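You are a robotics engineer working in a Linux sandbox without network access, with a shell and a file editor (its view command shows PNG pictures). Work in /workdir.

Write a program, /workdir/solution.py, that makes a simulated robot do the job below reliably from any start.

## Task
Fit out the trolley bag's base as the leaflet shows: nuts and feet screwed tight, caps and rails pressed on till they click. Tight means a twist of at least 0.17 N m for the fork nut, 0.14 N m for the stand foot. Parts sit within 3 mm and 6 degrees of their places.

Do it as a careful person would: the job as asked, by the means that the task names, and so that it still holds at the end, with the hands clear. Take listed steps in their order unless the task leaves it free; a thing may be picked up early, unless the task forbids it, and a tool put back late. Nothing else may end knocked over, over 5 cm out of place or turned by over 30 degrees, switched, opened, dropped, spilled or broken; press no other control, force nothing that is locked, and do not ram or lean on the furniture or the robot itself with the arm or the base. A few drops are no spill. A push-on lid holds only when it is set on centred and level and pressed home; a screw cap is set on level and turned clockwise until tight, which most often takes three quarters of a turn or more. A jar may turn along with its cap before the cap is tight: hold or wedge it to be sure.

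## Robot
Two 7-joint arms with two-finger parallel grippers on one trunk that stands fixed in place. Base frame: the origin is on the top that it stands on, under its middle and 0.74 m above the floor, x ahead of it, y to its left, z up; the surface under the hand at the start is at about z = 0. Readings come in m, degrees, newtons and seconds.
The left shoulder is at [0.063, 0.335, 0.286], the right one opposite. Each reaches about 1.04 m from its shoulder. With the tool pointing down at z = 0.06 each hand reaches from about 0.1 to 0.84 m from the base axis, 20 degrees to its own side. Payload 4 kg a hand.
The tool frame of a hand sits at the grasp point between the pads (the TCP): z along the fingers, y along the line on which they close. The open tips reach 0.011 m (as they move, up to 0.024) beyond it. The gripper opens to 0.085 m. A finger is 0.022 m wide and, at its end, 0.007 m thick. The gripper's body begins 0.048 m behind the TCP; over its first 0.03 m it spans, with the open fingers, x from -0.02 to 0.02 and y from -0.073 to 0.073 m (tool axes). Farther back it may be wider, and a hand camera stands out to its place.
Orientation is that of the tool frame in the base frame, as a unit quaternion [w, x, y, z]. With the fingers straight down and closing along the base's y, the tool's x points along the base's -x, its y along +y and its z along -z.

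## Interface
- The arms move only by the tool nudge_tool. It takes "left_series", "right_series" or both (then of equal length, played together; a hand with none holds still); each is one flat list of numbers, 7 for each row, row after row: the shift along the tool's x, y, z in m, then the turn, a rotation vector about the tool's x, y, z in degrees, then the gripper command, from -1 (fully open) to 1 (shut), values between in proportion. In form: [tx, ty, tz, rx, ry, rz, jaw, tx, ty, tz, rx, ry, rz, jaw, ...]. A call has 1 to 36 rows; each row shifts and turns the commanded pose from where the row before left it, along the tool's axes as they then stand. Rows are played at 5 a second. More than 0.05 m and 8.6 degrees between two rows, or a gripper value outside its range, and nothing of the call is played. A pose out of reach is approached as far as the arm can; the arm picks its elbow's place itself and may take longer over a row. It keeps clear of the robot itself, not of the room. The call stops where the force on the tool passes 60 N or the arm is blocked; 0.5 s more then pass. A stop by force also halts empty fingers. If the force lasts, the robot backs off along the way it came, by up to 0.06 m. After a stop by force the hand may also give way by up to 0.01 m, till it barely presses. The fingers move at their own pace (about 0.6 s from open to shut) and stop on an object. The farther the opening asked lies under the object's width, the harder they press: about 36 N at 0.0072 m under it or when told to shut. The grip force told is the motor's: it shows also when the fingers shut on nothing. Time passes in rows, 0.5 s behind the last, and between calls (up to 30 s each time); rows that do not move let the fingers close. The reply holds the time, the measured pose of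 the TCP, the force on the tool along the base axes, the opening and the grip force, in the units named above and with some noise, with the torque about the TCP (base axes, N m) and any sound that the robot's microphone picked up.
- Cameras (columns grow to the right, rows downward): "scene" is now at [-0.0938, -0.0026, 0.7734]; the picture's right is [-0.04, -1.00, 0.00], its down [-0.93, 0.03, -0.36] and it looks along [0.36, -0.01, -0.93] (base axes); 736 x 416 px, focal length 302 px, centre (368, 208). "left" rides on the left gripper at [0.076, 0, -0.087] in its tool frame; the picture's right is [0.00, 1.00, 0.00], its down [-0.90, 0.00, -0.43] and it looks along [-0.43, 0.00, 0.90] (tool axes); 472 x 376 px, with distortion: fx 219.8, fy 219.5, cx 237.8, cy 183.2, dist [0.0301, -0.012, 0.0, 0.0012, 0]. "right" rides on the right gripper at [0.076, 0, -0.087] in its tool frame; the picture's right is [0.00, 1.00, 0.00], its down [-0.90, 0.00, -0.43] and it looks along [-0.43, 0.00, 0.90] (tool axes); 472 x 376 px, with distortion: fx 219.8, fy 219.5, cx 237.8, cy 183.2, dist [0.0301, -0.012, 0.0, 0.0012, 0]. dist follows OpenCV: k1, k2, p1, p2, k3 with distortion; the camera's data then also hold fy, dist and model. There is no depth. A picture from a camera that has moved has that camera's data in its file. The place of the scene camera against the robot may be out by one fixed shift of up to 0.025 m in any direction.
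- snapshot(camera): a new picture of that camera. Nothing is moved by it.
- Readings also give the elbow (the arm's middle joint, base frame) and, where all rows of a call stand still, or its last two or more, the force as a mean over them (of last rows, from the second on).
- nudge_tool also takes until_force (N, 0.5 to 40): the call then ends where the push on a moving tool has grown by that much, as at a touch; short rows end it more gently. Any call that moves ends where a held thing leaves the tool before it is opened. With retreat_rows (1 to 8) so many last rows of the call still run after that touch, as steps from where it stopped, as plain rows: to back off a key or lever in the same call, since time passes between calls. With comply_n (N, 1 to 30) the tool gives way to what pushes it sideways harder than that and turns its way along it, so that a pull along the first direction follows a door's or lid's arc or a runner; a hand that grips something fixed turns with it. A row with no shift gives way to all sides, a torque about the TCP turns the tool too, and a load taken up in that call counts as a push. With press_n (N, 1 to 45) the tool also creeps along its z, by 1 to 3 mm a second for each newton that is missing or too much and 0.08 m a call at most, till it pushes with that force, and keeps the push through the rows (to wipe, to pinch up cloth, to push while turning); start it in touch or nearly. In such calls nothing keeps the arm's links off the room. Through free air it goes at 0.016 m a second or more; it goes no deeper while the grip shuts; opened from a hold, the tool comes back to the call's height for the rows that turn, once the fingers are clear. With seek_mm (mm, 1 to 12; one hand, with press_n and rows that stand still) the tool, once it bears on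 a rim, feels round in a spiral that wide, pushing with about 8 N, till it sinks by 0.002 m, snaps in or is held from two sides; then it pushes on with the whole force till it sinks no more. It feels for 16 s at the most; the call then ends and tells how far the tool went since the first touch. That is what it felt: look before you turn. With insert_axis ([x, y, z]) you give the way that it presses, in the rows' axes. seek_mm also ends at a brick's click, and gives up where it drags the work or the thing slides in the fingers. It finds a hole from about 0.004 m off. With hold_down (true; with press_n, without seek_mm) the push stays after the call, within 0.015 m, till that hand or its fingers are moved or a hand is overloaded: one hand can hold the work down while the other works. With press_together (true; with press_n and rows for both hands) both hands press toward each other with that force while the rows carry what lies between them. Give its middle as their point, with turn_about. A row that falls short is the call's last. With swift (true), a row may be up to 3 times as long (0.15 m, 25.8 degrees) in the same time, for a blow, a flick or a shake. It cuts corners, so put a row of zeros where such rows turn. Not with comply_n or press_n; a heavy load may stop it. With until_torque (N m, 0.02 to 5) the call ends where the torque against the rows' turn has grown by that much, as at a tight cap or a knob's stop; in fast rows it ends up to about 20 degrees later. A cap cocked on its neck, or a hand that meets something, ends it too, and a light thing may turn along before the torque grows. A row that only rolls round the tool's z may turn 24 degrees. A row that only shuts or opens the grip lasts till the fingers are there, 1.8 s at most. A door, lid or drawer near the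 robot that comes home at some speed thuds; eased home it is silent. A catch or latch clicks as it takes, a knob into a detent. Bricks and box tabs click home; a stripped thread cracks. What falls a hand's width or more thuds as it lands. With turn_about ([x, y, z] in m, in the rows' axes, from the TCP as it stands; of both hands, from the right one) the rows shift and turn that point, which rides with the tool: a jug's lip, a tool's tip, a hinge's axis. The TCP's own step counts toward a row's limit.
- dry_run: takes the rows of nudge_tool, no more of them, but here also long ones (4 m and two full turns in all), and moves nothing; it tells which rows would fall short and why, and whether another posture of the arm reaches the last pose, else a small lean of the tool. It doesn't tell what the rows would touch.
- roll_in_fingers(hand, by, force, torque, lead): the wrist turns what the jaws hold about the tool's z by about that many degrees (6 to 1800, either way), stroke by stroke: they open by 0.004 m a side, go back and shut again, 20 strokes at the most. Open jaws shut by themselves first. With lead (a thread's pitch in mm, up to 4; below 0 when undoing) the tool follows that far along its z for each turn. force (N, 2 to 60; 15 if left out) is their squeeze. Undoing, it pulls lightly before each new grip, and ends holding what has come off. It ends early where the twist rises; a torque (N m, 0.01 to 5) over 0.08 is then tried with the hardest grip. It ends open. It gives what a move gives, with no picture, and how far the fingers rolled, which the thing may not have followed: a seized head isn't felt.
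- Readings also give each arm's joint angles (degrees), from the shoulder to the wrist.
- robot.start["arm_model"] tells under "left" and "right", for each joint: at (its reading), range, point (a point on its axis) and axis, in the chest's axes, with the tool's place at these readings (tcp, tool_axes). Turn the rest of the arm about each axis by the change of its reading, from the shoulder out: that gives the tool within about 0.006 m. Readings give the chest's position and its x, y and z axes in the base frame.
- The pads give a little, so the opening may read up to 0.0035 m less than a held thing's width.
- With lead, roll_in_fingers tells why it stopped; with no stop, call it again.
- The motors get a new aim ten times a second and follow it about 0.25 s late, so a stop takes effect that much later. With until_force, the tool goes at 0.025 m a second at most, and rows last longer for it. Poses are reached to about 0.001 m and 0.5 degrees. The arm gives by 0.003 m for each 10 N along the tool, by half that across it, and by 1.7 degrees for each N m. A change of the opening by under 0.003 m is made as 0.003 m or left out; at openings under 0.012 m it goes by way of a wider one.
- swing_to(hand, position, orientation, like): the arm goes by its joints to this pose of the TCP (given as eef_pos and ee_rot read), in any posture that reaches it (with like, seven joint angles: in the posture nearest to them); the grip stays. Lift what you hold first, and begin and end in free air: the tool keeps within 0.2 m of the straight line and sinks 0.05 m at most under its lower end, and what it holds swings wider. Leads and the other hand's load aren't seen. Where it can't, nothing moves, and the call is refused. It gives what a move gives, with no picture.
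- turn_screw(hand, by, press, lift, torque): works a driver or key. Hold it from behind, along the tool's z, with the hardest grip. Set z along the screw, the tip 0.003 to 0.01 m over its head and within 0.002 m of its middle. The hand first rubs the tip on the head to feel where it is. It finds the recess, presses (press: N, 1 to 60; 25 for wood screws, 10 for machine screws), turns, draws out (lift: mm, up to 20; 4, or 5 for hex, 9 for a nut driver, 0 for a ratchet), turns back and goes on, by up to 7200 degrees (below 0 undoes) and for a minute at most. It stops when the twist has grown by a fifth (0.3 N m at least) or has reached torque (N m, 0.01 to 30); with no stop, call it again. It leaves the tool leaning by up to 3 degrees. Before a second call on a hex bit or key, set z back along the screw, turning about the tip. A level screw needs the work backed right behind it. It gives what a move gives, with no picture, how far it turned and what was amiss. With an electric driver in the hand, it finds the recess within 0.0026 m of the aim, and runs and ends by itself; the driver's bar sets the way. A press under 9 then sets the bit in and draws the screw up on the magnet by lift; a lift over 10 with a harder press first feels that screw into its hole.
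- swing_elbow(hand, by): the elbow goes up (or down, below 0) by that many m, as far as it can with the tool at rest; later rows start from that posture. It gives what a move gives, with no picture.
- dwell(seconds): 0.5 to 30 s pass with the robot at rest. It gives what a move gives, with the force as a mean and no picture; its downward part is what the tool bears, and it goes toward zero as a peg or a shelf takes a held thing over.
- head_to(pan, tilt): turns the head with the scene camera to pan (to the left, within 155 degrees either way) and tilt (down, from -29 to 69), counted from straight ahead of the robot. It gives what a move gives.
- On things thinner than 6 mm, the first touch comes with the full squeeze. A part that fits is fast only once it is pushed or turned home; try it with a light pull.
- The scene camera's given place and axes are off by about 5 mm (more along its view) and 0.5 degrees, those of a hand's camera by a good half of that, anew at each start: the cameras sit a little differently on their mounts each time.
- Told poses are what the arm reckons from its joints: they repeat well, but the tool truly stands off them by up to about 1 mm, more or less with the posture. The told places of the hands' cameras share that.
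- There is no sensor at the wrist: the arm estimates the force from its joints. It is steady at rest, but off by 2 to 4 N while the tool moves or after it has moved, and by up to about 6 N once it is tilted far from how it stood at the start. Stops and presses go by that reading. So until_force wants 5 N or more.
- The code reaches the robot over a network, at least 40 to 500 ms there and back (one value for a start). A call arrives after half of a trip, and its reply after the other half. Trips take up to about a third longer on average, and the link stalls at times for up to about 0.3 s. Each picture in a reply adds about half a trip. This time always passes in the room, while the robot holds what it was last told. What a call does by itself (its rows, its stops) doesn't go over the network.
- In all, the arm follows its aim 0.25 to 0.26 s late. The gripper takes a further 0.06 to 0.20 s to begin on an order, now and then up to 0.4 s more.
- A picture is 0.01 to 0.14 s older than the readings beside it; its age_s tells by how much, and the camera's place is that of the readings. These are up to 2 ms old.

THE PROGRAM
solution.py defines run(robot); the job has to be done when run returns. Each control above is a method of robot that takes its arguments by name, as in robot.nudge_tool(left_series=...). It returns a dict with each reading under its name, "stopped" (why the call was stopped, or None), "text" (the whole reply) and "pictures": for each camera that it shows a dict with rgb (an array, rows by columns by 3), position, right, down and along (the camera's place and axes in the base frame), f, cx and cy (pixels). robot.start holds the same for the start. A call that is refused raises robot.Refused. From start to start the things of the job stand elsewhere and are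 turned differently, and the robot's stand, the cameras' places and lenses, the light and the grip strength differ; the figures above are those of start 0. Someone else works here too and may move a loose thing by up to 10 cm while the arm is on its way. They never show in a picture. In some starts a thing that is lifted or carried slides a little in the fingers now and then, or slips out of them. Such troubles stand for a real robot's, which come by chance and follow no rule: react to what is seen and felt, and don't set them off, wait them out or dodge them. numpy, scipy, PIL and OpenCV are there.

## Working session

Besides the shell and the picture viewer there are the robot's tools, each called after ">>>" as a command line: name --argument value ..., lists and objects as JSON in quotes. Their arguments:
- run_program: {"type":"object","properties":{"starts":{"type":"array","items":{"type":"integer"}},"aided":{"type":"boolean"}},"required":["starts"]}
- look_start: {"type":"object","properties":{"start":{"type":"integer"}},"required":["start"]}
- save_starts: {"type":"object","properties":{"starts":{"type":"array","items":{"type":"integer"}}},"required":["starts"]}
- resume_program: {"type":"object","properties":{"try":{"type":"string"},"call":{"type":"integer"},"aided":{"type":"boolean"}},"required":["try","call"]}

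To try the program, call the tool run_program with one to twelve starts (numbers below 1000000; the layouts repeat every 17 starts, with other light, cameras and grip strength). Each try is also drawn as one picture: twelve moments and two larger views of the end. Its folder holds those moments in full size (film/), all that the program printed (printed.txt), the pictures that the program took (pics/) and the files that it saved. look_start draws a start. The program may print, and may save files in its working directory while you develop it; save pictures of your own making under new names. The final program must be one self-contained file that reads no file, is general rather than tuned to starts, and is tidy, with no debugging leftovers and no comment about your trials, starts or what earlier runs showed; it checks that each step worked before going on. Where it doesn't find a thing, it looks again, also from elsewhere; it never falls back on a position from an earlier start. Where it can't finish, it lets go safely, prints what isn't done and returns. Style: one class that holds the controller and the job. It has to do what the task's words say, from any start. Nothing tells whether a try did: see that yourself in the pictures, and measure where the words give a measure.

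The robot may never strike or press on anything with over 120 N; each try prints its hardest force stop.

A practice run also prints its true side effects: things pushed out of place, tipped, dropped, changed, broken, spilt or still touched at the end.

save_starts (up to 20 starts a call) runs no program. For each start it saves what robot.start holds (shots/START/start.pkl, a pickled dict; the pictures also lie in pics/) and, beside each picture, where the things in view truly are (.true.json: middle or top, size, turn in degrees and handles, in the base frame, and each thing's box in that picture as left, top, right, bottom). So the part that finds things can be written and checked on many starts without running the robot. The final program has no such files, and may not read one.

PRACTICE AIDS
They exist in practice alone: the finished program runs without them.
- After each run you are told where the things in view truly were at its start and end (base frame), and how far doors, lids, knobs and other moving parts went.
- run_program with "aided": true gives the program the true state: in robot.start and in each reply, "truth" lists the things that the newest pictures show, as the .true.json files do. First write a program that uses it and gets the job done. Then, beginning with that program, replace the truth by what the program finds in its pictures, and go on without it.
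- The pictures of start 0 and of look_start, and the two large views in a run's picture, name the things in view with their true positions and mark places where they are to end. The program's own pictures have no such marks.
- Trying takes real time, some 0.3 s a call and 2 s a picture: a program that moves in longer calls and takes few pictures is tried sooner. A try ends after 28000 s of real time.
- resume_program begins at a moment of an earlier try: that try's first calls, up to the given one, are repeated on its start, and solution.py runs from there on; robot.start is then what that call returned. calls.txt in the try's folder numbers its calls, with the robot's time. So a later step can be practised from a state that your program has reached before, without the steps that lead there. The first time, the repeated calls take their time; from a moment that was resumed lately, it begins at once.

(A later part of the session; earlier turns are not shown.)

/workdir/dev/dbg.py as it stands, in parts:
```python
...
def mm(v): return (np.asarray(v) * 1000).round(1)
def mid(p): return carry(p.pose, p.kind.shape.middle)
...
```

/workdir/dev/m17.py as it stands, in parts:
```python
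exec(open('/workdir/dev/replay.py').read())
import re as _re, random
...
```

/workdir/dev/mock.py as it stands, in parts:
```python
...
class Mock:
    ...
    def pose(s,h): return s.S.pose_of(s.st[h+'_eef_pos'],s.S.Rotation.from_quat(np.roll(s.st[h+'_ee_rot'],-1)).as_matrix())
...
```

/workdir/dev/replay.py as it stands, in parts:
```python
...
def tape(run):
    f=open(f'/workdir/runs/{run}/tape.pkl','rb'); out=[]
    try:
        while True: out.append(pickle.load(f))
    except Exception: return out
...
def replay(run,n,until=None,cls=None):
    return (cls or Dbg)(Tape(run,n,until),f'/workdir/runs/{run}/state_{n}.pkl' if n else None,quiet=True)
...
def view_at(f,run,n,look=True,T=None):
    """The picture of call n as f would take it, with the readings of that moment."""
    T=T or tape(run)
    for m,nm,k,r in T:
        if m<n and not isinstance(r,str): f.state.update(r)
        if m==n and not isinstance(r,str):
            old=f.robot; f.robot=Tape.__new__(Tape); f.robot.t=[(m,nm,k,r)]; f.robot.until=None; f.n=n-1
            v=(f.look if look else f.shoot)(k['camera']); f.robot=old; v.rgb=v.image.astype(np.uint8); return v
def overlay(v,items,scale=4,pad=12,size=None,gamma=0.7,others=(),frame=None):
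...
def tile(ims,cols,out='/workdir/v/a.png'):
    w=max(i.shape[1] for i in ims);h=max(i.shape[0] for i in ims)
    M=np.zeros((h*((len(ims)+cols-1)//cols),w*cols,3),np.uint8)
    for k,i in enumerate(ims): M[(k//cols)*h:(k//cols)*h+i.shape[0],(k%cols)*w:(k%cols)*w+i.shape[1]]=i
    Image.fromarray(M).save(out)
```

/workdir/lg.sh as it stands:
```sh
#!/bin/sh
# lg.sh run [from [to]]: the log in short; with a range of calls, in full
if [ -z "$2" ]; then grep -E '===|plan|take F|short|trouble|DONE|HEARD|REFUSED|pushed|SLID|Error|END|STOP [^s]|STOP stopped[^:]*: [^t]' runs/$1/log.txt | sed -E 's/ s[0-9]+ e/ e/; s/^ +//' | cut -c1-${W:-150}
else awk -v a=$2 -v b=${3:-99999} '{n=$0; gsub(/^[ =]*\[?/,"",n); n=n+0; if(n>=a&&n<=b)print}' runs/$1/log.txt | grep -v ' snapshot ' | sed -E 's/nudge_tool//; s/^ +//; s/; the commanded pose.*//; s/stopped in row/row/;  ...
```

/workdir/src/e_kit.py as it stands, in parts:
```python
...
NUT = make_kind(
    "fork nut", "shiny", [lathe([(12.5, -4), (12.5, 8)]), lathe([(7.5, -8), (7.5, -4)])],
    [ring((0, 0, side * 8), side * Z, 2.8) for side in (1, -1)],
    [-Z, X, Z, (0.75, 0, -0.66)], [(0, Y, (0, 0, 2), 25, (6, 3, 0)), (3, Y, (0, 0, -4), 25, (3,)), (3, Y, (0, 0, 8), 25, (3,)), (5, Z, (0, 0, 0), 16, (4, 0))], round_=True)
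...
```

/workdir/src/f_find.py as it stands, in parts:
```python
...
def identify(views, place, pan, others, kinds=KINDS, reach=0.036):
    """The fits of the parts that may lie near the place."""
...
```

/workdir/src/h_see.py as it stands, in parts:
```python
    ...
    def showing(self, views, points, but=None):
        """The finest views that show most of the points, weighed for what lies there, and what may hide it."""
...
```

View /workdir/v/a.png

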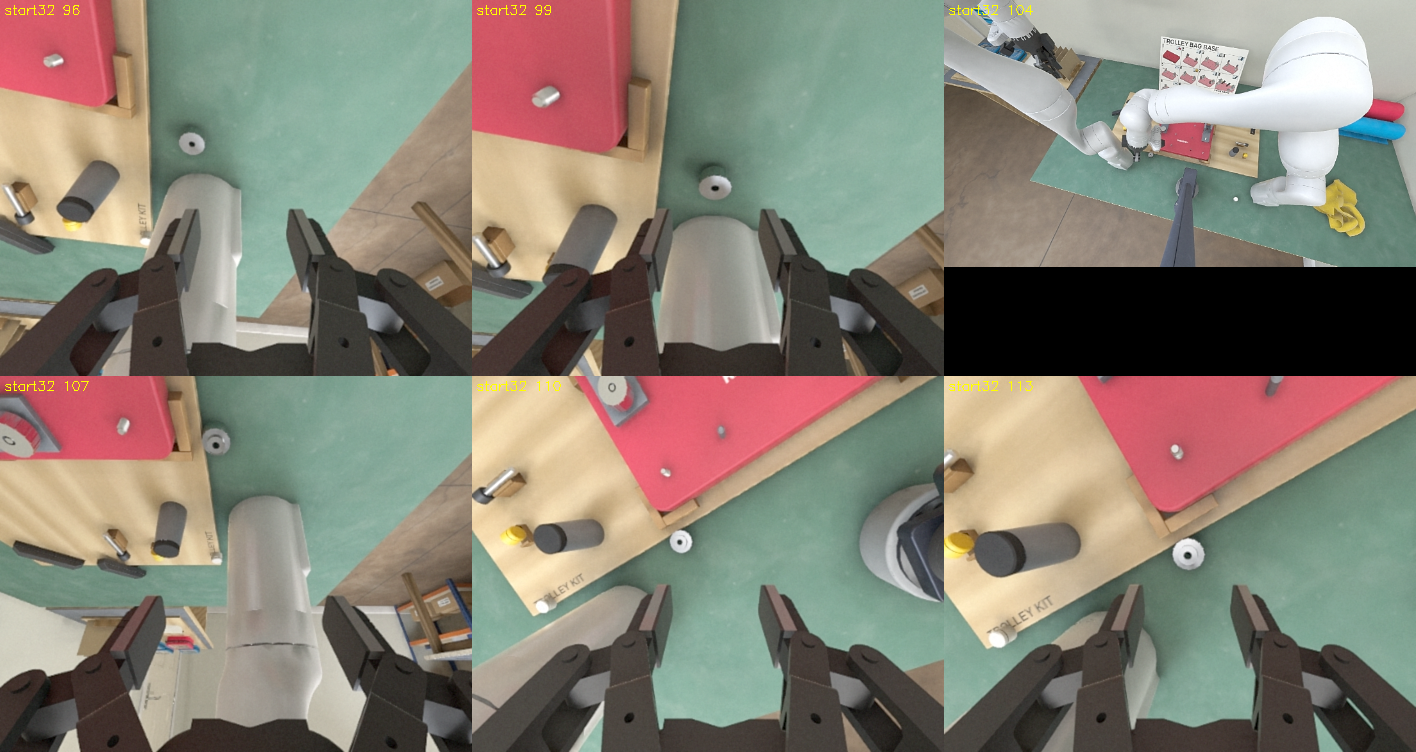

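```bash
cd /workdir && cat dev/m17.py | head -30; cat > dev/q1.py <<'E'
exec(open('/workdir/dev/replay.py').read())
import io,contextlib
def views_of(run,st,ns):
    T=tape(run); f=replay(run,st)
    with contextlib.redirect_stdout(io.StringIO()):
        f.out=io.StringIO(); V=[view_at(f,run,n,T=T) for n in ns]
    return f,V
ims=[]
for run,st,ns,place in (('020_start32',103,(107,110,113),(.113,.209,.008)),('020_start32',91,(96,99),(.081,.237,.008))):
    f,V=views_of(run,st,ns); f.parts=[p for p in f.parts if np.linalg.norm(mid(p)-place)>.02]
    for vs in [[v] for v in V]+[V]:
        shown,others=f.showing(vs,np.array(place)+0.01*np.array([0*X,X,-X,Y,-Y]))
        fits=identify(shown,np.array(place),f.pan,others,[NUT],0.016)
        print(run,len(vs))
        for t in sorted(fits,key=lambda t:-t.score)[:5]: print('   ',mm(mid(t)),f'z{t.pose[2,2]:.2f} s{t.score:.0f} cov{t.cover:.0f}/{t.area:.0f} e{t.share:.2f} L{t.length:.0f}',t.rest)
    up=max((t for t in fits if t.pose[2,2]>.9),key=lambda t:t.score); dn=max((t for t in fits if t.pose[2,2]<-.9),key=lambda t:t.score,default=up)
    for v in V[-2:]:
        ims+=[overlay(v,[],frame=[(NUT.shape,up.pose)],size=300),overlay(v,[(NUT.shape,up.pose)],size=300),overlay(v,[(NUT.shape,dn.pose)],size=300)]
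tile(ims,6)
E
export OMP_NUM_THREADS=1 OPENBLAS_NUM_THREADS=1; python3 dev/q1.py
```

```text
exec(open('/workdir/dev/replay.py').read())
import re as _re, random
out=[]
for run in sys.argv[2:]:
    T=tape(run); pics={n:r for n,name,k,r in T if name=='snapshot'}; S=states(run); done=set()
    for l in open(f'/workdir/runs/{run}/log.txt'):
        m=_re.match(r'\s+\[(\d+)\]\s+\+ (.*?)\[(.*?)\]z(\S+) s(\S+) e(\S+) g(\S+) ?(?:true-est \[(.*?)\])?',l)
        if not m or int(m[1]) not in pics: continue
        n=int(m[1]); at=np.array([float(x) for x in m[3].split()])/1000; kind=NAME[m[2]]
        if float(m[6])>.7 and kind.colours!='shiny' or not [s for s in S if s<n]: continue
        f=replay(run,max(s for s in S if s<n)); f.log=lambda *a:None; f.held=None
        for p in f.parts: p.__dict__.setdefault('cradle',None)
        v=view_at(f,run,n,T=T); f.parts=[p for p in f.parts if np.linalg.norm((mid(p)-at)[:2])>.02]; k=len(f.parts)
        f.recognise([v],at,.01,[kind])
        if len(f.parts)==k: continue
        p=f.parts[-1]; inside=silhouette(v,kind.shape,p.pose)&(v.trust>0); d=v.difference[inside]
        tr=min(pics[n]['truth'],key=lambda t:np.linalg.norm((t['centre']-mid(p))[:2])+('pan' in t['name'])); dist=np.linalg.norm((tr['centre']-mid(p))[:2])
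        pts=carry(p.pose,kind.skin); deep=min([gap_to(s,q,pts,.001) for s,q in [(PAN,f.pan),(HOLDERS,f.pan)]+[(x.kind.shape,f.pan@x.pose) for x in f.slots if x.filled]])
        c=cv2.getRectSubPix(v.image.astype(np.uint8),(70,70),tuple(map(float,project(v,mid(p))[0])))
        g=np.log(v.tone.mean(2)+10); sil=silhouette(v,kind.shape,p.pose); ring=widened(sil,5)&~widened(sil,2)&(v.trust>0); core=inside&~widened(~sil,1)
        if core.sum()<5 or ring.sum()<5: continue
        ft=[g[core].std(),np.abs(g[core]-np.median(g[ring])).mean(),np.percentile(np.abs(g[core]-np.median(g[ring])),75),v.matter[core].mean()-v.matter[ring].mean(),np.abs(np.log(v.tone[core]+10)-np.median(np.log(v.tone[ring]+10),0)).max(1).mean()]
        out.append(dict(ft=ft,run=run,n=n,kind=kind.name,share=p.share,q=np.percentile(d,[30,50,70,85]),cover=p.cover/p.area,true=NAME.get(tr['name']) is kind and dist<.012,dist=dist,deep=deep,crop=c,cradle=p.cradle is not None,seen=p.area/max(1,silhouette(v,kind.shape,p.pose).sum())))
pickle.dump(out,open(sys.argv[1],'wb'))
020_start32 1
    [113.4 214.9   4.8] z-0.07 s544 cov550/706 e0.55 L78 None
    [112.5 208.7  14.8] z0.02 s535 cov532/790 e0.48 L81 [1. 0. 0.]
    [111.4 206.7  11.8] z0.71 s513 cov532/788 e0.45 L84 [ 0.75  0.   -0.66]
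    [112.2 211.6   4.8] z0.78 s508 cov543/733 e0.51 L81 None
    [112.4 212.2  13.3] z0.64 s508 cov501/831 e0.48 L81 [ 0.75  0.   -0.66]
020_start32 1
    [114.5 207.3  10.4] z0.97 s603 cov410/487 e0.66 L62 [-0. -0. -1.]
    [114.5 207.3  10.1] z0.97 s601 cov411/488 e0.66 L62 [-0. -0. -1.]
    [114.8 207.8   9.8] z0.95 s586 cov412/491 e0.63 L62 [-0. -0. -1.]
    [114.7 207.6  10.1] z0.96 s582 cov410/486 e0.64 L61 [-0. -0. -1.]
    [112.1 207.9  11.4] z0.73 s492 cov410/458 e0.60 L60 [ 0.75  0.   -0.66]
020_start32 1
    [114.8 208.3  10.4] z0.97 s1039 cov777/938 e0.65 L86 [-0. -0. -1.]
    [114.8 208.2  10.4] z0.97 s1037 cov777/934 e0.65 L86 [-0. -0. -1.]
    [114.8 208.4  10. ] z0.96 s991 cov778/934 e0.61 L85 [-0. -0. -1.]
    [114.8 208.4   9.8] z0.95 s959 cov779/931 e0.58 L85 [-0. -0. -1.]
    [113.3 207.   14.6] z0.67 s800 cov775/869 e0.53 L87 [ 0.75  0.   -0.66]
020_start32 3
    [112.7 210.5   6.1] z0.97 s2146 cov1703/2082 e0.71 L209 None
    [112.6 210.6   6. ] z0.97 s2142 cov1707/2081 e0.71 L208 None
    [114.5 208.8   8.6] z0.95 s2067 cov1711/2271 e0.53 L229 [-0. -0. -1.]
    [114.5 208.8   8.7] z0.95 s2066 cov1712/2265 e0.53 L228 [-0. -0. -1.]
    [114.5 208.9   8.6] z0.95 s2065 cov1711/2265 e0.53 L229 [-0. -0. -1.]
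020_start32 1
    [ 80.5 236.6   8.5] z1.00 s684 cov390/614 e0.76 L69 [-0. -0. -1.]
    [ 80.5 236.6   8.5] z1.00 s684 cov390/614 e0.76 L69 [-0. -0. -1.]
    [ 80.5 236.6   8.5] z1.00 s684 cov390/614 e0.76 L69 [-0. -0. -1.]
    [ 80.5 236.6   8.5] z1.00 s683 cov389/612 e0.76 L69 [-0. -0. -1.]
    [ 81.2 240.9  10.7] z0.84 s465 cov413/551 e0.60 L49 [ 0.75  0.   -0.66]
020_start32 1
    [ 80.7 236.5   8.6] z1.00 s848 cov512/944 e0.84 L85 [ 0.75  0.   -0.66]
    [ 77.6 245.6   8.3] z1.00 s588 cov547/696 e0.45 L63 [-0. -0. -1.]
    [ 77.6 245.7   8.3] z1.00 s582 cov543/693 e0.45 L63 [-0. -0. -1.]
    [ 77.6 245.7   8.3] z1.00 s581 cov543/694 e0.45 L63 [-0. -0. -1.]
    [ 79.8 244.   11.8] z0.66 s566 cov570/741 e0.50 L61 [ 0.75  0.   -0.66]
020_start32 2
    [ 80.7 236.8   8.3] z1.00 s1629 cov898/1552 e0.80 L152 [-0. -0. -1.]
    [ 80.7 236.8   8.3] z1.00 s1629 cov898/1552 e0.80 L152 [-0. -0. -1.]
    [ 80.7 236.8   8.3] z1.00 s1619 cov899/1551 e0.79 L152 [-0. -0. -1.]
    [ 80.7 236.8   8.3] z1.00 s1618 cov899/1550 e0.79 L152 [-0. -0. -1.]
    [ 80.6 236.7   8.3] z1.00 s1444 cov901/1553 e0.80 L153 [ 0.75  0.   -0.66]
```

View /workdir/v/a.png

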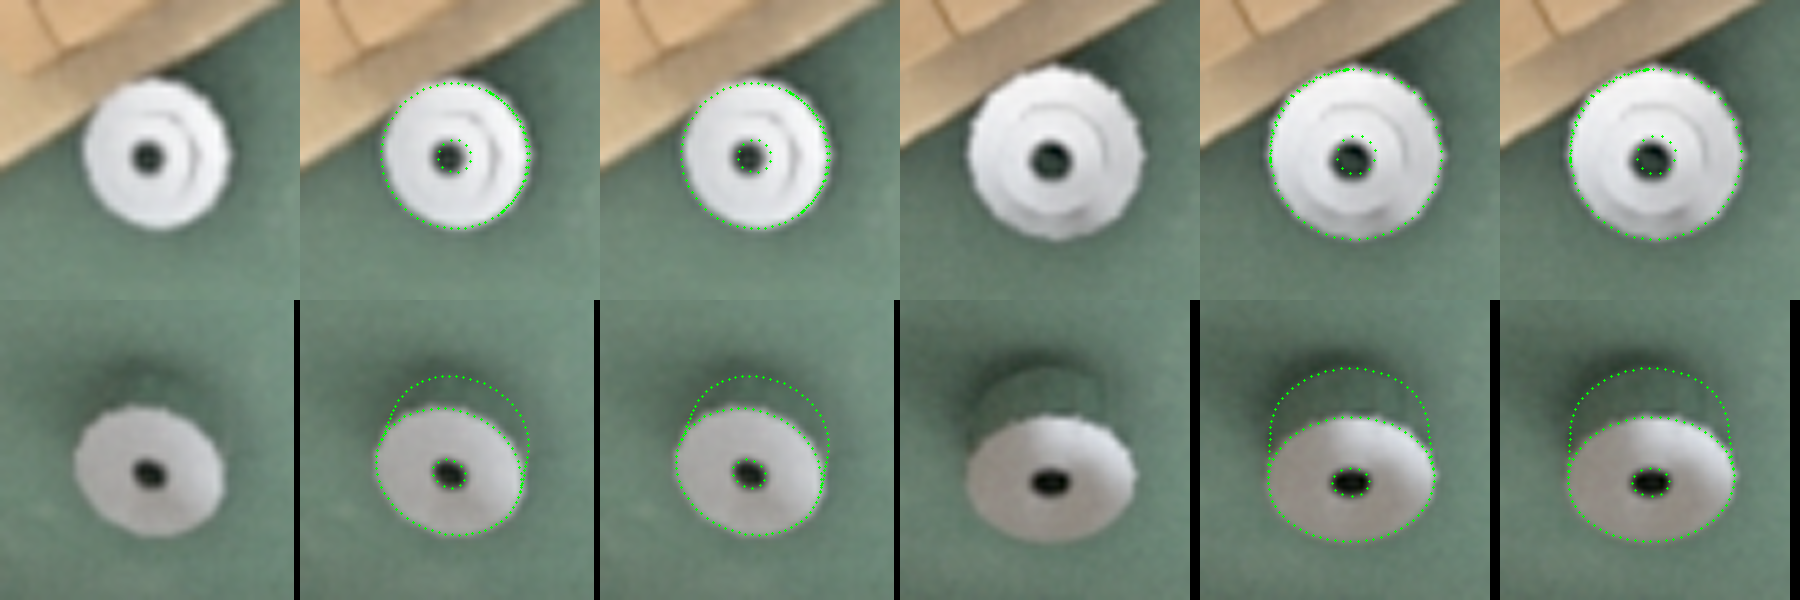

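```bash
cd /workdir && f() { W=170 ./lg.sh $1 $2 $3 | grep -v 'pan \|standoff\|held share'; }; grep -n 'skid rail' runs/020_start30/log.txt | head -40 | cut -c1-170; f 020_start30 378 396
```

```text
39:   [25]   part skid rail[343 326   8]z0.00 s1808 e0.78 g1.6
40:   [25]   part skid rail[441 216  17]z1.00 s3140 e0.77 g1.5
54:   [31]   - skid rail[440 216  16]z1.00 s3221 e0.94 g1.5
57:   [31]   + skid rail[440 216  16]z1.00 s6771 e0.94 g0.9 true-est [-0.2 -0.9  1.6] yaw-90.0 tilt0
348:   [176]   - skid rail[342 326   8]z0.01 s2516 e0.69 g1.6
351:   [176]   + skid rail[341 325   7]z1.00 s5361 e0.51 g0.8 true-est [ 0.8 -0.1  2.2] yaw-82.0 tilt90
675:=== [356] t1184 cpu70 skid rail L try 1
676:   [356] plan left skid rail[440 216  17]z1.00 s5808 e0.86 g0.9 cost1.8 lean1 w18 open34 rest None
683:   [362] again left skid rail[440 216  18]z1.00 s5114 e0.80 g0.9 cost2.9 lean1 w18 open34 rest None
715:   [378] DONE skid rail L true-est [-0.   0.4  0.5] yaw-90.0 tilt0
716:=== [378] t1216 cpu73 skid rail R try 1
717:   [378] plan left skid rail[342 325   7]z1.00 s6244 e0.51 g0.8 cost3.7 lean2 w18 open26 rest None
725:   [385] again left skid rail[340 325   9]z1.00 s3217 e0.49 g0.8 cost4.1 lean1 w18 open30 rest None
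815:   [443] trouble the skid rail doesn't go into its place
828:=== [453] t1304 cpu76 skid rail R try 2
829:   [453] plan left skid rail[475 -11  17]z1.00 s0 e1.00 ginf cost0.9 lean0 w18 open34 rest None
836:   [459]   - skid rail[474 -12  16]z1.00 s1627 e0.58 ginf
837:   [459]   + skid rail[474 -11  17]z1.00 s4218 e0.64 g0.9 true-est [-0.9 -0.6  0.7] yaw114.0 tilt90
838:   [459] again left skid rail[474 -11  17]z1.00 s4218 e0.64 g0.9 cost2.9 lean1 w18 open34 rest None
928:   [517] trouble the skid rail doesn't go into its place
941:=== [527] t1385 cpu79 skid rail R try 3
942:   [527] plan left skid rail[475 -11  17]z1.00 s0 e1.00 ginf cost1.0 lean0 w18 open34 rest None
949:   [533]   - skid rail[475 -11  17]z1.00 s1682 e0.60 ginf
950:   [533]   + skid rail[475 -11  18]z0.01 s4021 e0.78 g0.9 true-est [-0.6 -0.9 -0.3] yaw112.0 tilt90
953:=== [533] t1390 cpu80 skid rail R try 4
980:   [555] plan right skid rail[475 -11  18]z0.01 s4021 e0.78 g0.9 cost16.4 lean8 w17 open33 rest [-0. -0. -1.]
989:   [563]   + skid rail[474 -12  19]z1.00 s1166 e0.68 g0.9 true-est [-0.3 -0.2 -0.9] yaw112.0 tilt90
992:=== [563] t1466 cpu94 skid rail R try 5
994:   [563] trouble no skid rail can be taken
997:=== [565] t1474 cpu97 skid rail R try 6
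999:   [566]   + skid rail[474 -11  18]z-0.00 s199 e0.89 g3.2 true-est [-0.4 -0.6  0.2] yaw112.0 tilt90
1000:   [566] plan right skid rail[474 -11  18]z-0.00 s199 e0.89 g3.2 cost16.7 lean8 w17 open33 rest [-0. -0. -1.]
1007:   [572]   - skid rail[474 -12  17]z-0.00 s2345 e0.90 g3.2
1008:   [572]   + skid rail[474 -12  18]z1.00 s4949 e0.70 g0.9 true-est [-0.2 -0.1 -0.2] yaw112.0 tilt90
1009:   [572] again right skid rail[474 -12  18]z1.00 s4949 e0.70 g0.9 cost5.1 lean1 w18 open34 rest None
1099:   [630] trouble the skid rail doesn't go into its place
1112:=== [640] t1566 cpu112 skid rail R try 7
1113:   [640] plan right skid rail[323 -80  46]z1.00 s0 e1.00 ginf cost4.5 lean0 w18 open30 rest None
1120:   [646]   - skid rail[324 -79  45]z1.00 s1795 e0.73 ginf
1121:   [646]   + skid rail[324 -80  47]z0.01 s4462 e0.85 g0.8 true-est [-0.8 -0.4 -0.6] yaw2.0 tilt90
[378] confirm 0.0002 True
[378] DONE skid rail L true-est [-0.   0.4  0.5] yaw-90.0 tilt0
=== [378] t1216 cpu73 skid rail R try 1
[378] plan left skid rail[342 325   7]z1.00 s6244 e0.51 g0.8 cost3.7 lean2 w18 open26 rest None
379 t1218   l[322.5 -38.  148. ] l1 y-90 w34.1 F[2 0 0]
380 t1219   l[322.5 -38.  148. ] l1 y-90 w49.9 F[ 2  0 -1]
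381 t1222 swing_to  l[349.6 272.5 147.8] l2 y-82 w49.9 F[ 2 -1  2] dq40 off1
383 t1223   l[342.5 322.3 147.4] l2 y-82 w49.9 F[ 1 -1  0]
384 t1224   l[342.1 321.6  84.7] l2 y-82 w49.9 F[-1  1  3]
[385] again left skid rail[340 325   9]z1.00 s3217 e0.49 g0.8 cost4.1 lean1 w18 open30 rest None
386 t1226   l[355.  326.3  84.4] l1 y-82 w30.1 F[-1  0  1]
387 t1229  {'until_force': 6} l[355.  326.9  28.1] l1 y-82 w30.1 F[1 0 2]
388 t1230   l[355.  327.   29.2] l1 y-82 w16.7 F[1 0 1]
389 t1231   l[355.1 327.1 154.2] l1 y-82 w16.7 F[ 1 -1 -1] H[ 1.7  0.4 -0.1]t90
[389] take True
390 t1239 swing_to  l[307.9 -72.4 153.3] l0 y90 w16.7 F[2 0 0] dq130 off3 H[ 1.9 -0.5  0.1]t91
[391]   held [-0.   0.2 -0.1] [0.06 0.04 0.01] true-est [-1.9  0.3 -0.2] yaw-99.0 tilt91
392 t1240   l[ 307.8 -121.9  153. ] l0 y90 w16.7 F[2 2 0] H[ 1.8 -0.3 -0.1]t91
393 t1242   l[ 308.  -121.7   79.1] l0 y90 w16.7 F[0 0 1] H[ 2.  -0.4  0. ]t91
[394]   held [-0.  -0.  -0.2] [-0.01  0.05 -0.01] true-est [-2.1 -0.4 -1.2] yaw-100.0 tilt91
[394] aim [ 307.89 -122.02   65.32]
395 t1244   l[ 307.9 -121.7   75.4] l0 y90 w16.7 F[1 0 2] H[ 2.  -0.4  0.5]t91
396 t1245  {'until_force': 6} l[ 308.6 -122.3   74.1] l0 y90 w16.7 F[ 0 -1  2] H[2.7 0.2 0.2]t91 STOP row 3: touch
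[396] short 0.0088
```

```bash
cd /workdir && f() { W=170 ./lg.sh $1 $2 $3 | grep -v 'pan \|standoff\|held share'; }; f 020_start30 533 566;  f 020_start30 646 720 | head -80
```

```text
[533]   - skid rail[475 -11  17]z1.00 s1682 e0.60 ginf
[533]   + skid rail[475 -11  18]z0.01 s4021 e0.78 g0.9 true-est [-0.6 -0.9 -0.3] yaw112.0 tilt90
[533] again None
[533] take False
=== [533] t1390 cpu80 skid rail R try 4
[534]   - axle pin[ 384 -340   14]z-0.09 s397 e0.98 g0.8
535 t1393   l[475.  -10.6 146.2] l0 y120 w49.9 F[2 0 2]
536 t1394   l[475.  -10.7 146.1] l0 y120 w84.9 F[3 1 2]
537 t1395   l[475.  -10.5 186.2] l0 y120 w84.9 F[2 0 1]
538 t1396   l[474.7 -10.3 256.2] l0 y120 w84.9 F[2 0 0]
539 t1404 swing_to  l[419.4 299.9 300.1] l0 y-90 w84.9 F[ 1 -1  1] dq115 off0
540 t1412 swing_to  l[-65.6 282.9 189.5] l20 y-60 w84.9 F[ 2 -1  1] dq159 off5
541 t1414   l[-65.4 282.9 102.4] l20 y-60 w84.9 F[1 0 2]
[542]   - stand foot[ 10 326  16]z-0.05 s464 e0.73 g1.5
[542]   + handle cap[ 48 388   7]z1.00 s413 e0.46 g1.0 true-est [ 168.9 -103.1    9. ] yaw-10.0 tilt0
[542]   + handle cap[ 32 370   8]z-0.01 s266 e0.69 g1.0 true-est [185.1 -85.5   7.9] yaw-10.0 tilt0
543 t1416   l[-64.9 282.8 139.2] l20 y-60 w84.9 F[2 0 0]
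544 t1421 swing_to  l[261.9 311.6 136. ] l0 y120 w84.9 F[ 0 -1  2] dq98 off1
545 t1422   l[260.7 311.2 126.9] l0 y120 w84.9 F[1 0 2]
547 t1423   l[261.7 311.3 136.3] l0 y120 w85.3 F[1 0 1]
548 t1429 swing_to  l[ 212.9 -385.9  139.2] l20 y120 w84.9 F[1 2 1] dq120 off3
549 t1430   l[ 213.2 -386.5   94.7] l20 y120 w84.9 F[1 1 2]
551 t1432   l[ 213.  -386.3  139.5] l20 y120 w85.3 F[0 0 0]
552 t1438 swing_to  l[420.2 300.2 300.2] l0 y-90 w84.9 F[ 2 -1  0] dq85 off1
553 t1443 swing_to  l[ 48.4 409.7 140.5] l35 y-0 w84.9 F[1 2 2] dq98 off1
554 t1444   l[ 48.4 410.4 128.3] l35 y-0 w84.9 F[0 0 4]
[555] plan right skid rail[475 -11  18]z0.01 s4021 e0.78 g0.9 cost16.4 lean8 w17 open33 rest [-0. -0. -1.]
556 t1453   r[ 269.7 -580.   330. ] l0 y150 w49.9 F[ 1 -1  0]
557 t1454   l[ 48.5 410.1 140.4] l35 y-0 w85.3 F[0 1 0]
558 t1458 swing_to  l[270.4 580.4 330.3] l0 y30 w85.3 F[0 0 0] dq72 off6
559 t1463 swing_to  r[489.7 -59.1 147.1] l7 y-60 w49.9 F[ 0 -1 -1] dq74 off1
561 t1465   r[464.9 -16.1 147.8] l7 y-60 w49.9 F[ 0 -1  1]
562 t1466   r[464.4 -15.4  99.5] l7 y-60 w49.9 F[ 0 -1  1]
[563]   + skid rail[474 -12  19]z1.00 s1166 e0.68 g0.9 true-est [-0.3 -0.2 -0.9] yaw112.0 tilt90
[563] again None
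[563] take False
=== [563] t1466 cpu94 skid rail R try 5
[563] plan None
[563] trouble no skid rail can be taken
564 t1473   r[464.4 -15.4  99.9] l7 y-60 w58.0 F[ 0 -1  1]
565 t1474   r[457.8 -18.4 154.2] l7 y-60 w58.0 F[ 0  0 -1]
=== [565] t1474 cpu97 skid rail R try 6
[566]   + skid rail[474 -11  18]z-0.00 s199 e0.89 g3.2 true-est [-0.4 -0.6  0.2] yaw112.0 tilt90
[566] plan right skid rail[474 -11  18]z-0.00 s199 e0.89 g3.2 cost16.7 lean8 w17 open33 rest [-0. -0. -1.]
[646]   - skid rail[324 -79  45]z1.00 s1795 e0.73 ginf
[646]   + skid rail[324 -80  47]z0.01 s4462 e0.85 g0.8 true-est [-0.8 -0.4 -0.6] yaw2.0 tilt90
[646] again None
[646] take False
=== [646] t1571 cpu113 skid rail R try 8
648 t1574   r[322.8 -79.9 146.6] l0 y-91 w49.9 F[-1 -1 -1]
649 t1575   r[322.8 -80.  146.4] l0 y-91 w85.3 F[-1 -1 -1]
650 t1579 swing_to  r[ 540.5 -493.7  181.4] l0 y150 w85.3 F[-1  0  0] dq61 off2
[651] plan right skid rail[324 -80  47]z0.01 s4462 e0.85 g0.8 cost18.3 lean7 w17 open33 rest [-0. -0. -1.]
652 t1584   r[ 540.6 -493.   181.3] l0 y150 w49.9 F[-1  0  0]
653 t1589 swing_to  r[ 332.6 -129.4  147.6] l7 y-91 w49.9 F[2 0 0] dq68 off2
655 t1590   r[334.3 -78.9 128.3] l7 y-91 w49.9 F[ 0 -1  1]
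[656] again right skid rail[324 -80  46]z0.01 s4488 e0.87 g0.8 cost18.9 lean7 w17 open33 rest [-0. -0. -1.]
657 t1594   r[333.6 -79.2 127.8] l7 y-91 w33.2 F[-1 -1  1]
658 t1597  {'until_force': 6} r[326.5 -79.1  72.6] l7 y-91 w33.2 F[-1  1 -1]
659 t1598   r[327.3 -79.7  73. ] l7 y-91 w17.0 F[-1  0  0]
660 t1599   r[327.  -79.7 161.5] l7 y-91 w17.0 F[ 0 -2  0] H[-0.6  0.1 -0.5]t91
[660] take True
661 t1603 swing_to  r[467.1   9.9 157.6] l52 y-67 w17.0 F[ 1 -2 -2] dq52 off1 H[-1.3 -0.1 -0.6]t39
[662]   held [-0.   0.1 -0.2] [0.02 0.07 0.03] true-est [-1.4 -0.1  0.1] yaw122.0 tilt39
663 t1604   r[467.3   9.6 157.9] l52 y-68 w17.0 F[ 1 -2 -2] H[-1.4 -0.6 -0.5]t39
664 t1606   r[467.1   8.8  66.1] l52 y-68 w17.0 F[ 0 -2  0] H[-0.3 -0.4  0.1]t39
665 t1608  {'until_force': 6} r[467.4   9.   41.9] l52 y-68 w17.0 F[ 2 -1  2] H[-0.6 -0.2  0.1]t39
666 t1609   r[467.    8.6  41.3] l52 y-68 w28.8 F[ 0 -1  0]
667 t1610   r[450.8  48.8  75.4] l52 y-68 w28.8 F[ 0  0 -2]
=== [667] t1610 cpu121 skid rail R try 9
[667] plan right skid rail[475 -10  17]z1.00 s0 e1.00 ginf cost6.4 lean0 w18 open34 rest None
668 t1612   r[449.9  49.2 156. ] l52 y-68 w28.8 F[ 1 -1 -1]
669 t1613   r[450.1  49.3 156.3] l52 y-68 w49.9 F[ 0 -2 -1]
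670 t1614   r[450.2  49.3 163.6] l52 y-68 w49.9 F[ 0 -1 -1]
671 t1617 swing_to  r[437.6  25.4 146.7] l0 y-60 w49.9 F[ 0 -1 -1] dq47 off1
[672]   - skid rail[475 -10  17]z1.00 s0 e1.00 ginf
[672]   + skid rail[479 -18  17]z-0.00 s2348 e0.84 g1.1 true-est [-1.   0.3  1. ] yaw100.0 tilt90
[672] take False
=== [672] t1617 cpu122 skid rail R try 10
[672] plan right skid rail[479 -18  17]z-0.00 s2348 e0.84 g1.1 cost19.0 lean8 w17 open33 rest [-0. -0. -1.]
673 t1628   r[437.6  25.5 146.4] l0 y-60 w49.9 F[ 0 -1 -1]
674 t1629 swing_to  r[446.   20.9 147.1] l8 y-62 w49.9 F[ 0 -1 -1] dq12 off1
676 t1631   r[469.7 -23.7 147.3] l8 y-62 w49.9 F[ 0  0 -1]
677 t1632   r[468.6 -23.3  98.6] l8 y-62 w49.9 F[0 0 1]
[678] again right skid rail[480 -18  19]z-0.00 s5080 e0.82 g1.1 cost20.5 lean7 w17 open33 rest [-0. -0. -1.]
679 t1637   r[470.3 -23.  101. ] l7 y-62 w32.9 F[-1 -1  0]
680 t1640  {'until_force': 6} r[476.7 -20.   46. ] l7 y-62 w32.9 F[ 0 -1  1]
681 t1641   r[476.8 -19.9  46.1] l7 y-62 w16.7 F[ 0 -1  1]
682 t1643   r[476.7 -20.4 161.8] l7 y-62 w16.7 F[-1 -1 -2] H[-0.9 -0.2  0.5]t89
[682] take True
683 t1644   r[476.2 -19.5 211.5] l7 y-62 w16.7 F[-2 -1 -1] H[-1.8  0.4  1.1]t89
684 t1648 swing_to  r[ 461.6 -132.8  208.1] l52 y-52 w16.7 F[ 0 -2 -2] dq48 off1 H[-1.1  0.   0.4]t37
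685 t1649   r[ 461.2 -134.3  157.2] l52 y-52 w16.7 F[ 0 -2  0] H[-1.3 -0.5 -0.1]t37
[686]   held [-0.   0.4  0. ] [ 0.03 -0.1   0.13] true-est [-0.4 -0.2  0.3] yaw118.0 tilt37
687 t1650   r[ 461.4 -134.   157.7] l52 y-53 w16.7 F[ 0 -1  0] H[-0.9 -0.8  0.7]t37
688 t1652   r[ 462.  -133.4   66.7] l52 y-53 w16.7 F[ 1 -1 -1] H[-1.7  0.1  0.2]t37
689 t1654  {'until_force': 6} r[ 462.1 -133.9   41.5] l52 y-53 w16.7 F[0 0 1] H[-1.5 -0.9  0.3]t37
690 t1655   r[ 462.1 -133.8   41.6] l52 y-53 w28.8 F[1 0 1]
691 t1656   r[435.8 -98.9  75.5] l52 y-53 w28.8 F[ 0 -2 -2]
=== [691] t1656 cpu136 grab handle L try 1
[691] plan right grab handle[ 412 -335   26]z1.00 s10782 e0.78 g0.7 cost2.2 lean1 w20 open36 rest None
692 t1658   r[435.5 -99.  156.4] l52 y-53 w28.8 F[ 1 -2 -2]
693 t1659   r[435.5 -98.9 156.4] l52 y-53 w49.9 F[ 1 -2 -2]
694 t1660   r[435.  -99.3 163.3] l52 y-53 w49.9 F[ 2 -1 -3]
695 t1664 swing_to  r[ 391.  -288.5  146.6] l1 y-66 w49.9 F[0 1 0] dq68 off2
[696]   + skid rail[ 479 -158   17]z0.01 s914 e0.85 g1.0 true-est [-0.7 -0.5  1.1] yaw104.0 tilt90
697 t1666   r[ 411.6 -335.2  146.6] l1 y-66 w49.9 F[-1  0 -1]
698 t1668   r[ 411.1 -335.3  106.5] l1 y-66 w49.9 F[-1 -2  1]
[699] again right grab handle[ 412 -335   25]z1.00 s8267 e0.83 g0.7 cost2.3 lean0 w20 open36 rest None
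700 t1671   r[ 412.2 -334.9  105.3] l0 y-66 w36.0 F[ 0 -2  1]
701 t1674  {'until_force': 6} r[ 412.1 -334.9   50.3] l0 y-66 w36.0 F[-1 -1  1]
702 t1674   r[ 412.2 -335.    50.4] l0 y-67 w20.1 F[-1 -1  1]
703 t1676   r[ 412.  -334.7  168.8] l0 y-67 w20.1 F[ 0  1 -2] H[-0.   0.2 -0.7]t0
[703] take True
704 t1679 swing_to  r[273.6 -80.5 167.2] l0 y-0 w20.1 F[ 2 -1 -1] dq51 off1 H[ 0.3 -0.6 -0.3]t1
[705]   held [-0.1  0.1 -0.5] [0.06 0.36 0.05] true-est [ 0.2  0.5 -0.2] yaw90.0 tilt1
706 t1681   r[224.8 -80.1 166.9] l0 y-0 w20.1 F[ 1  0 -2] H[ 0.2 -0.1 -0.1]t0
707 t1682   r[224.6 -79.6  98.3] l0 y-0 w20.1 F[ 0 -1  0] H[-0.2 -0.8 -0.6]t0
[708]   held [-0.  -0.3 -0.2] [-0.08  0.42 -0.16] true-est [-0.5 -0.   0.4] yaw90.0 tilt0
[708] aim [224.65 -79.59  78.39]
709 t1684   r[224.6 -79.6  95.7] l1 y-0 w20.1 F[-1 -2  0] H[ 0.2 -0.5 -0. ]t0
710 t1686  {'until_force': 6} r[224.4 -79.5  78.6] l1 y-0 w20.1 F[ 0 -2  1] H[ 0.  -0.3 -0.1]t0 STOP row 7: touch
[710] short 0.0002
711 t1688   r[224.4 -79.4  78.6] l1 y-0 w35.7 F[ 0 -1  0]
```

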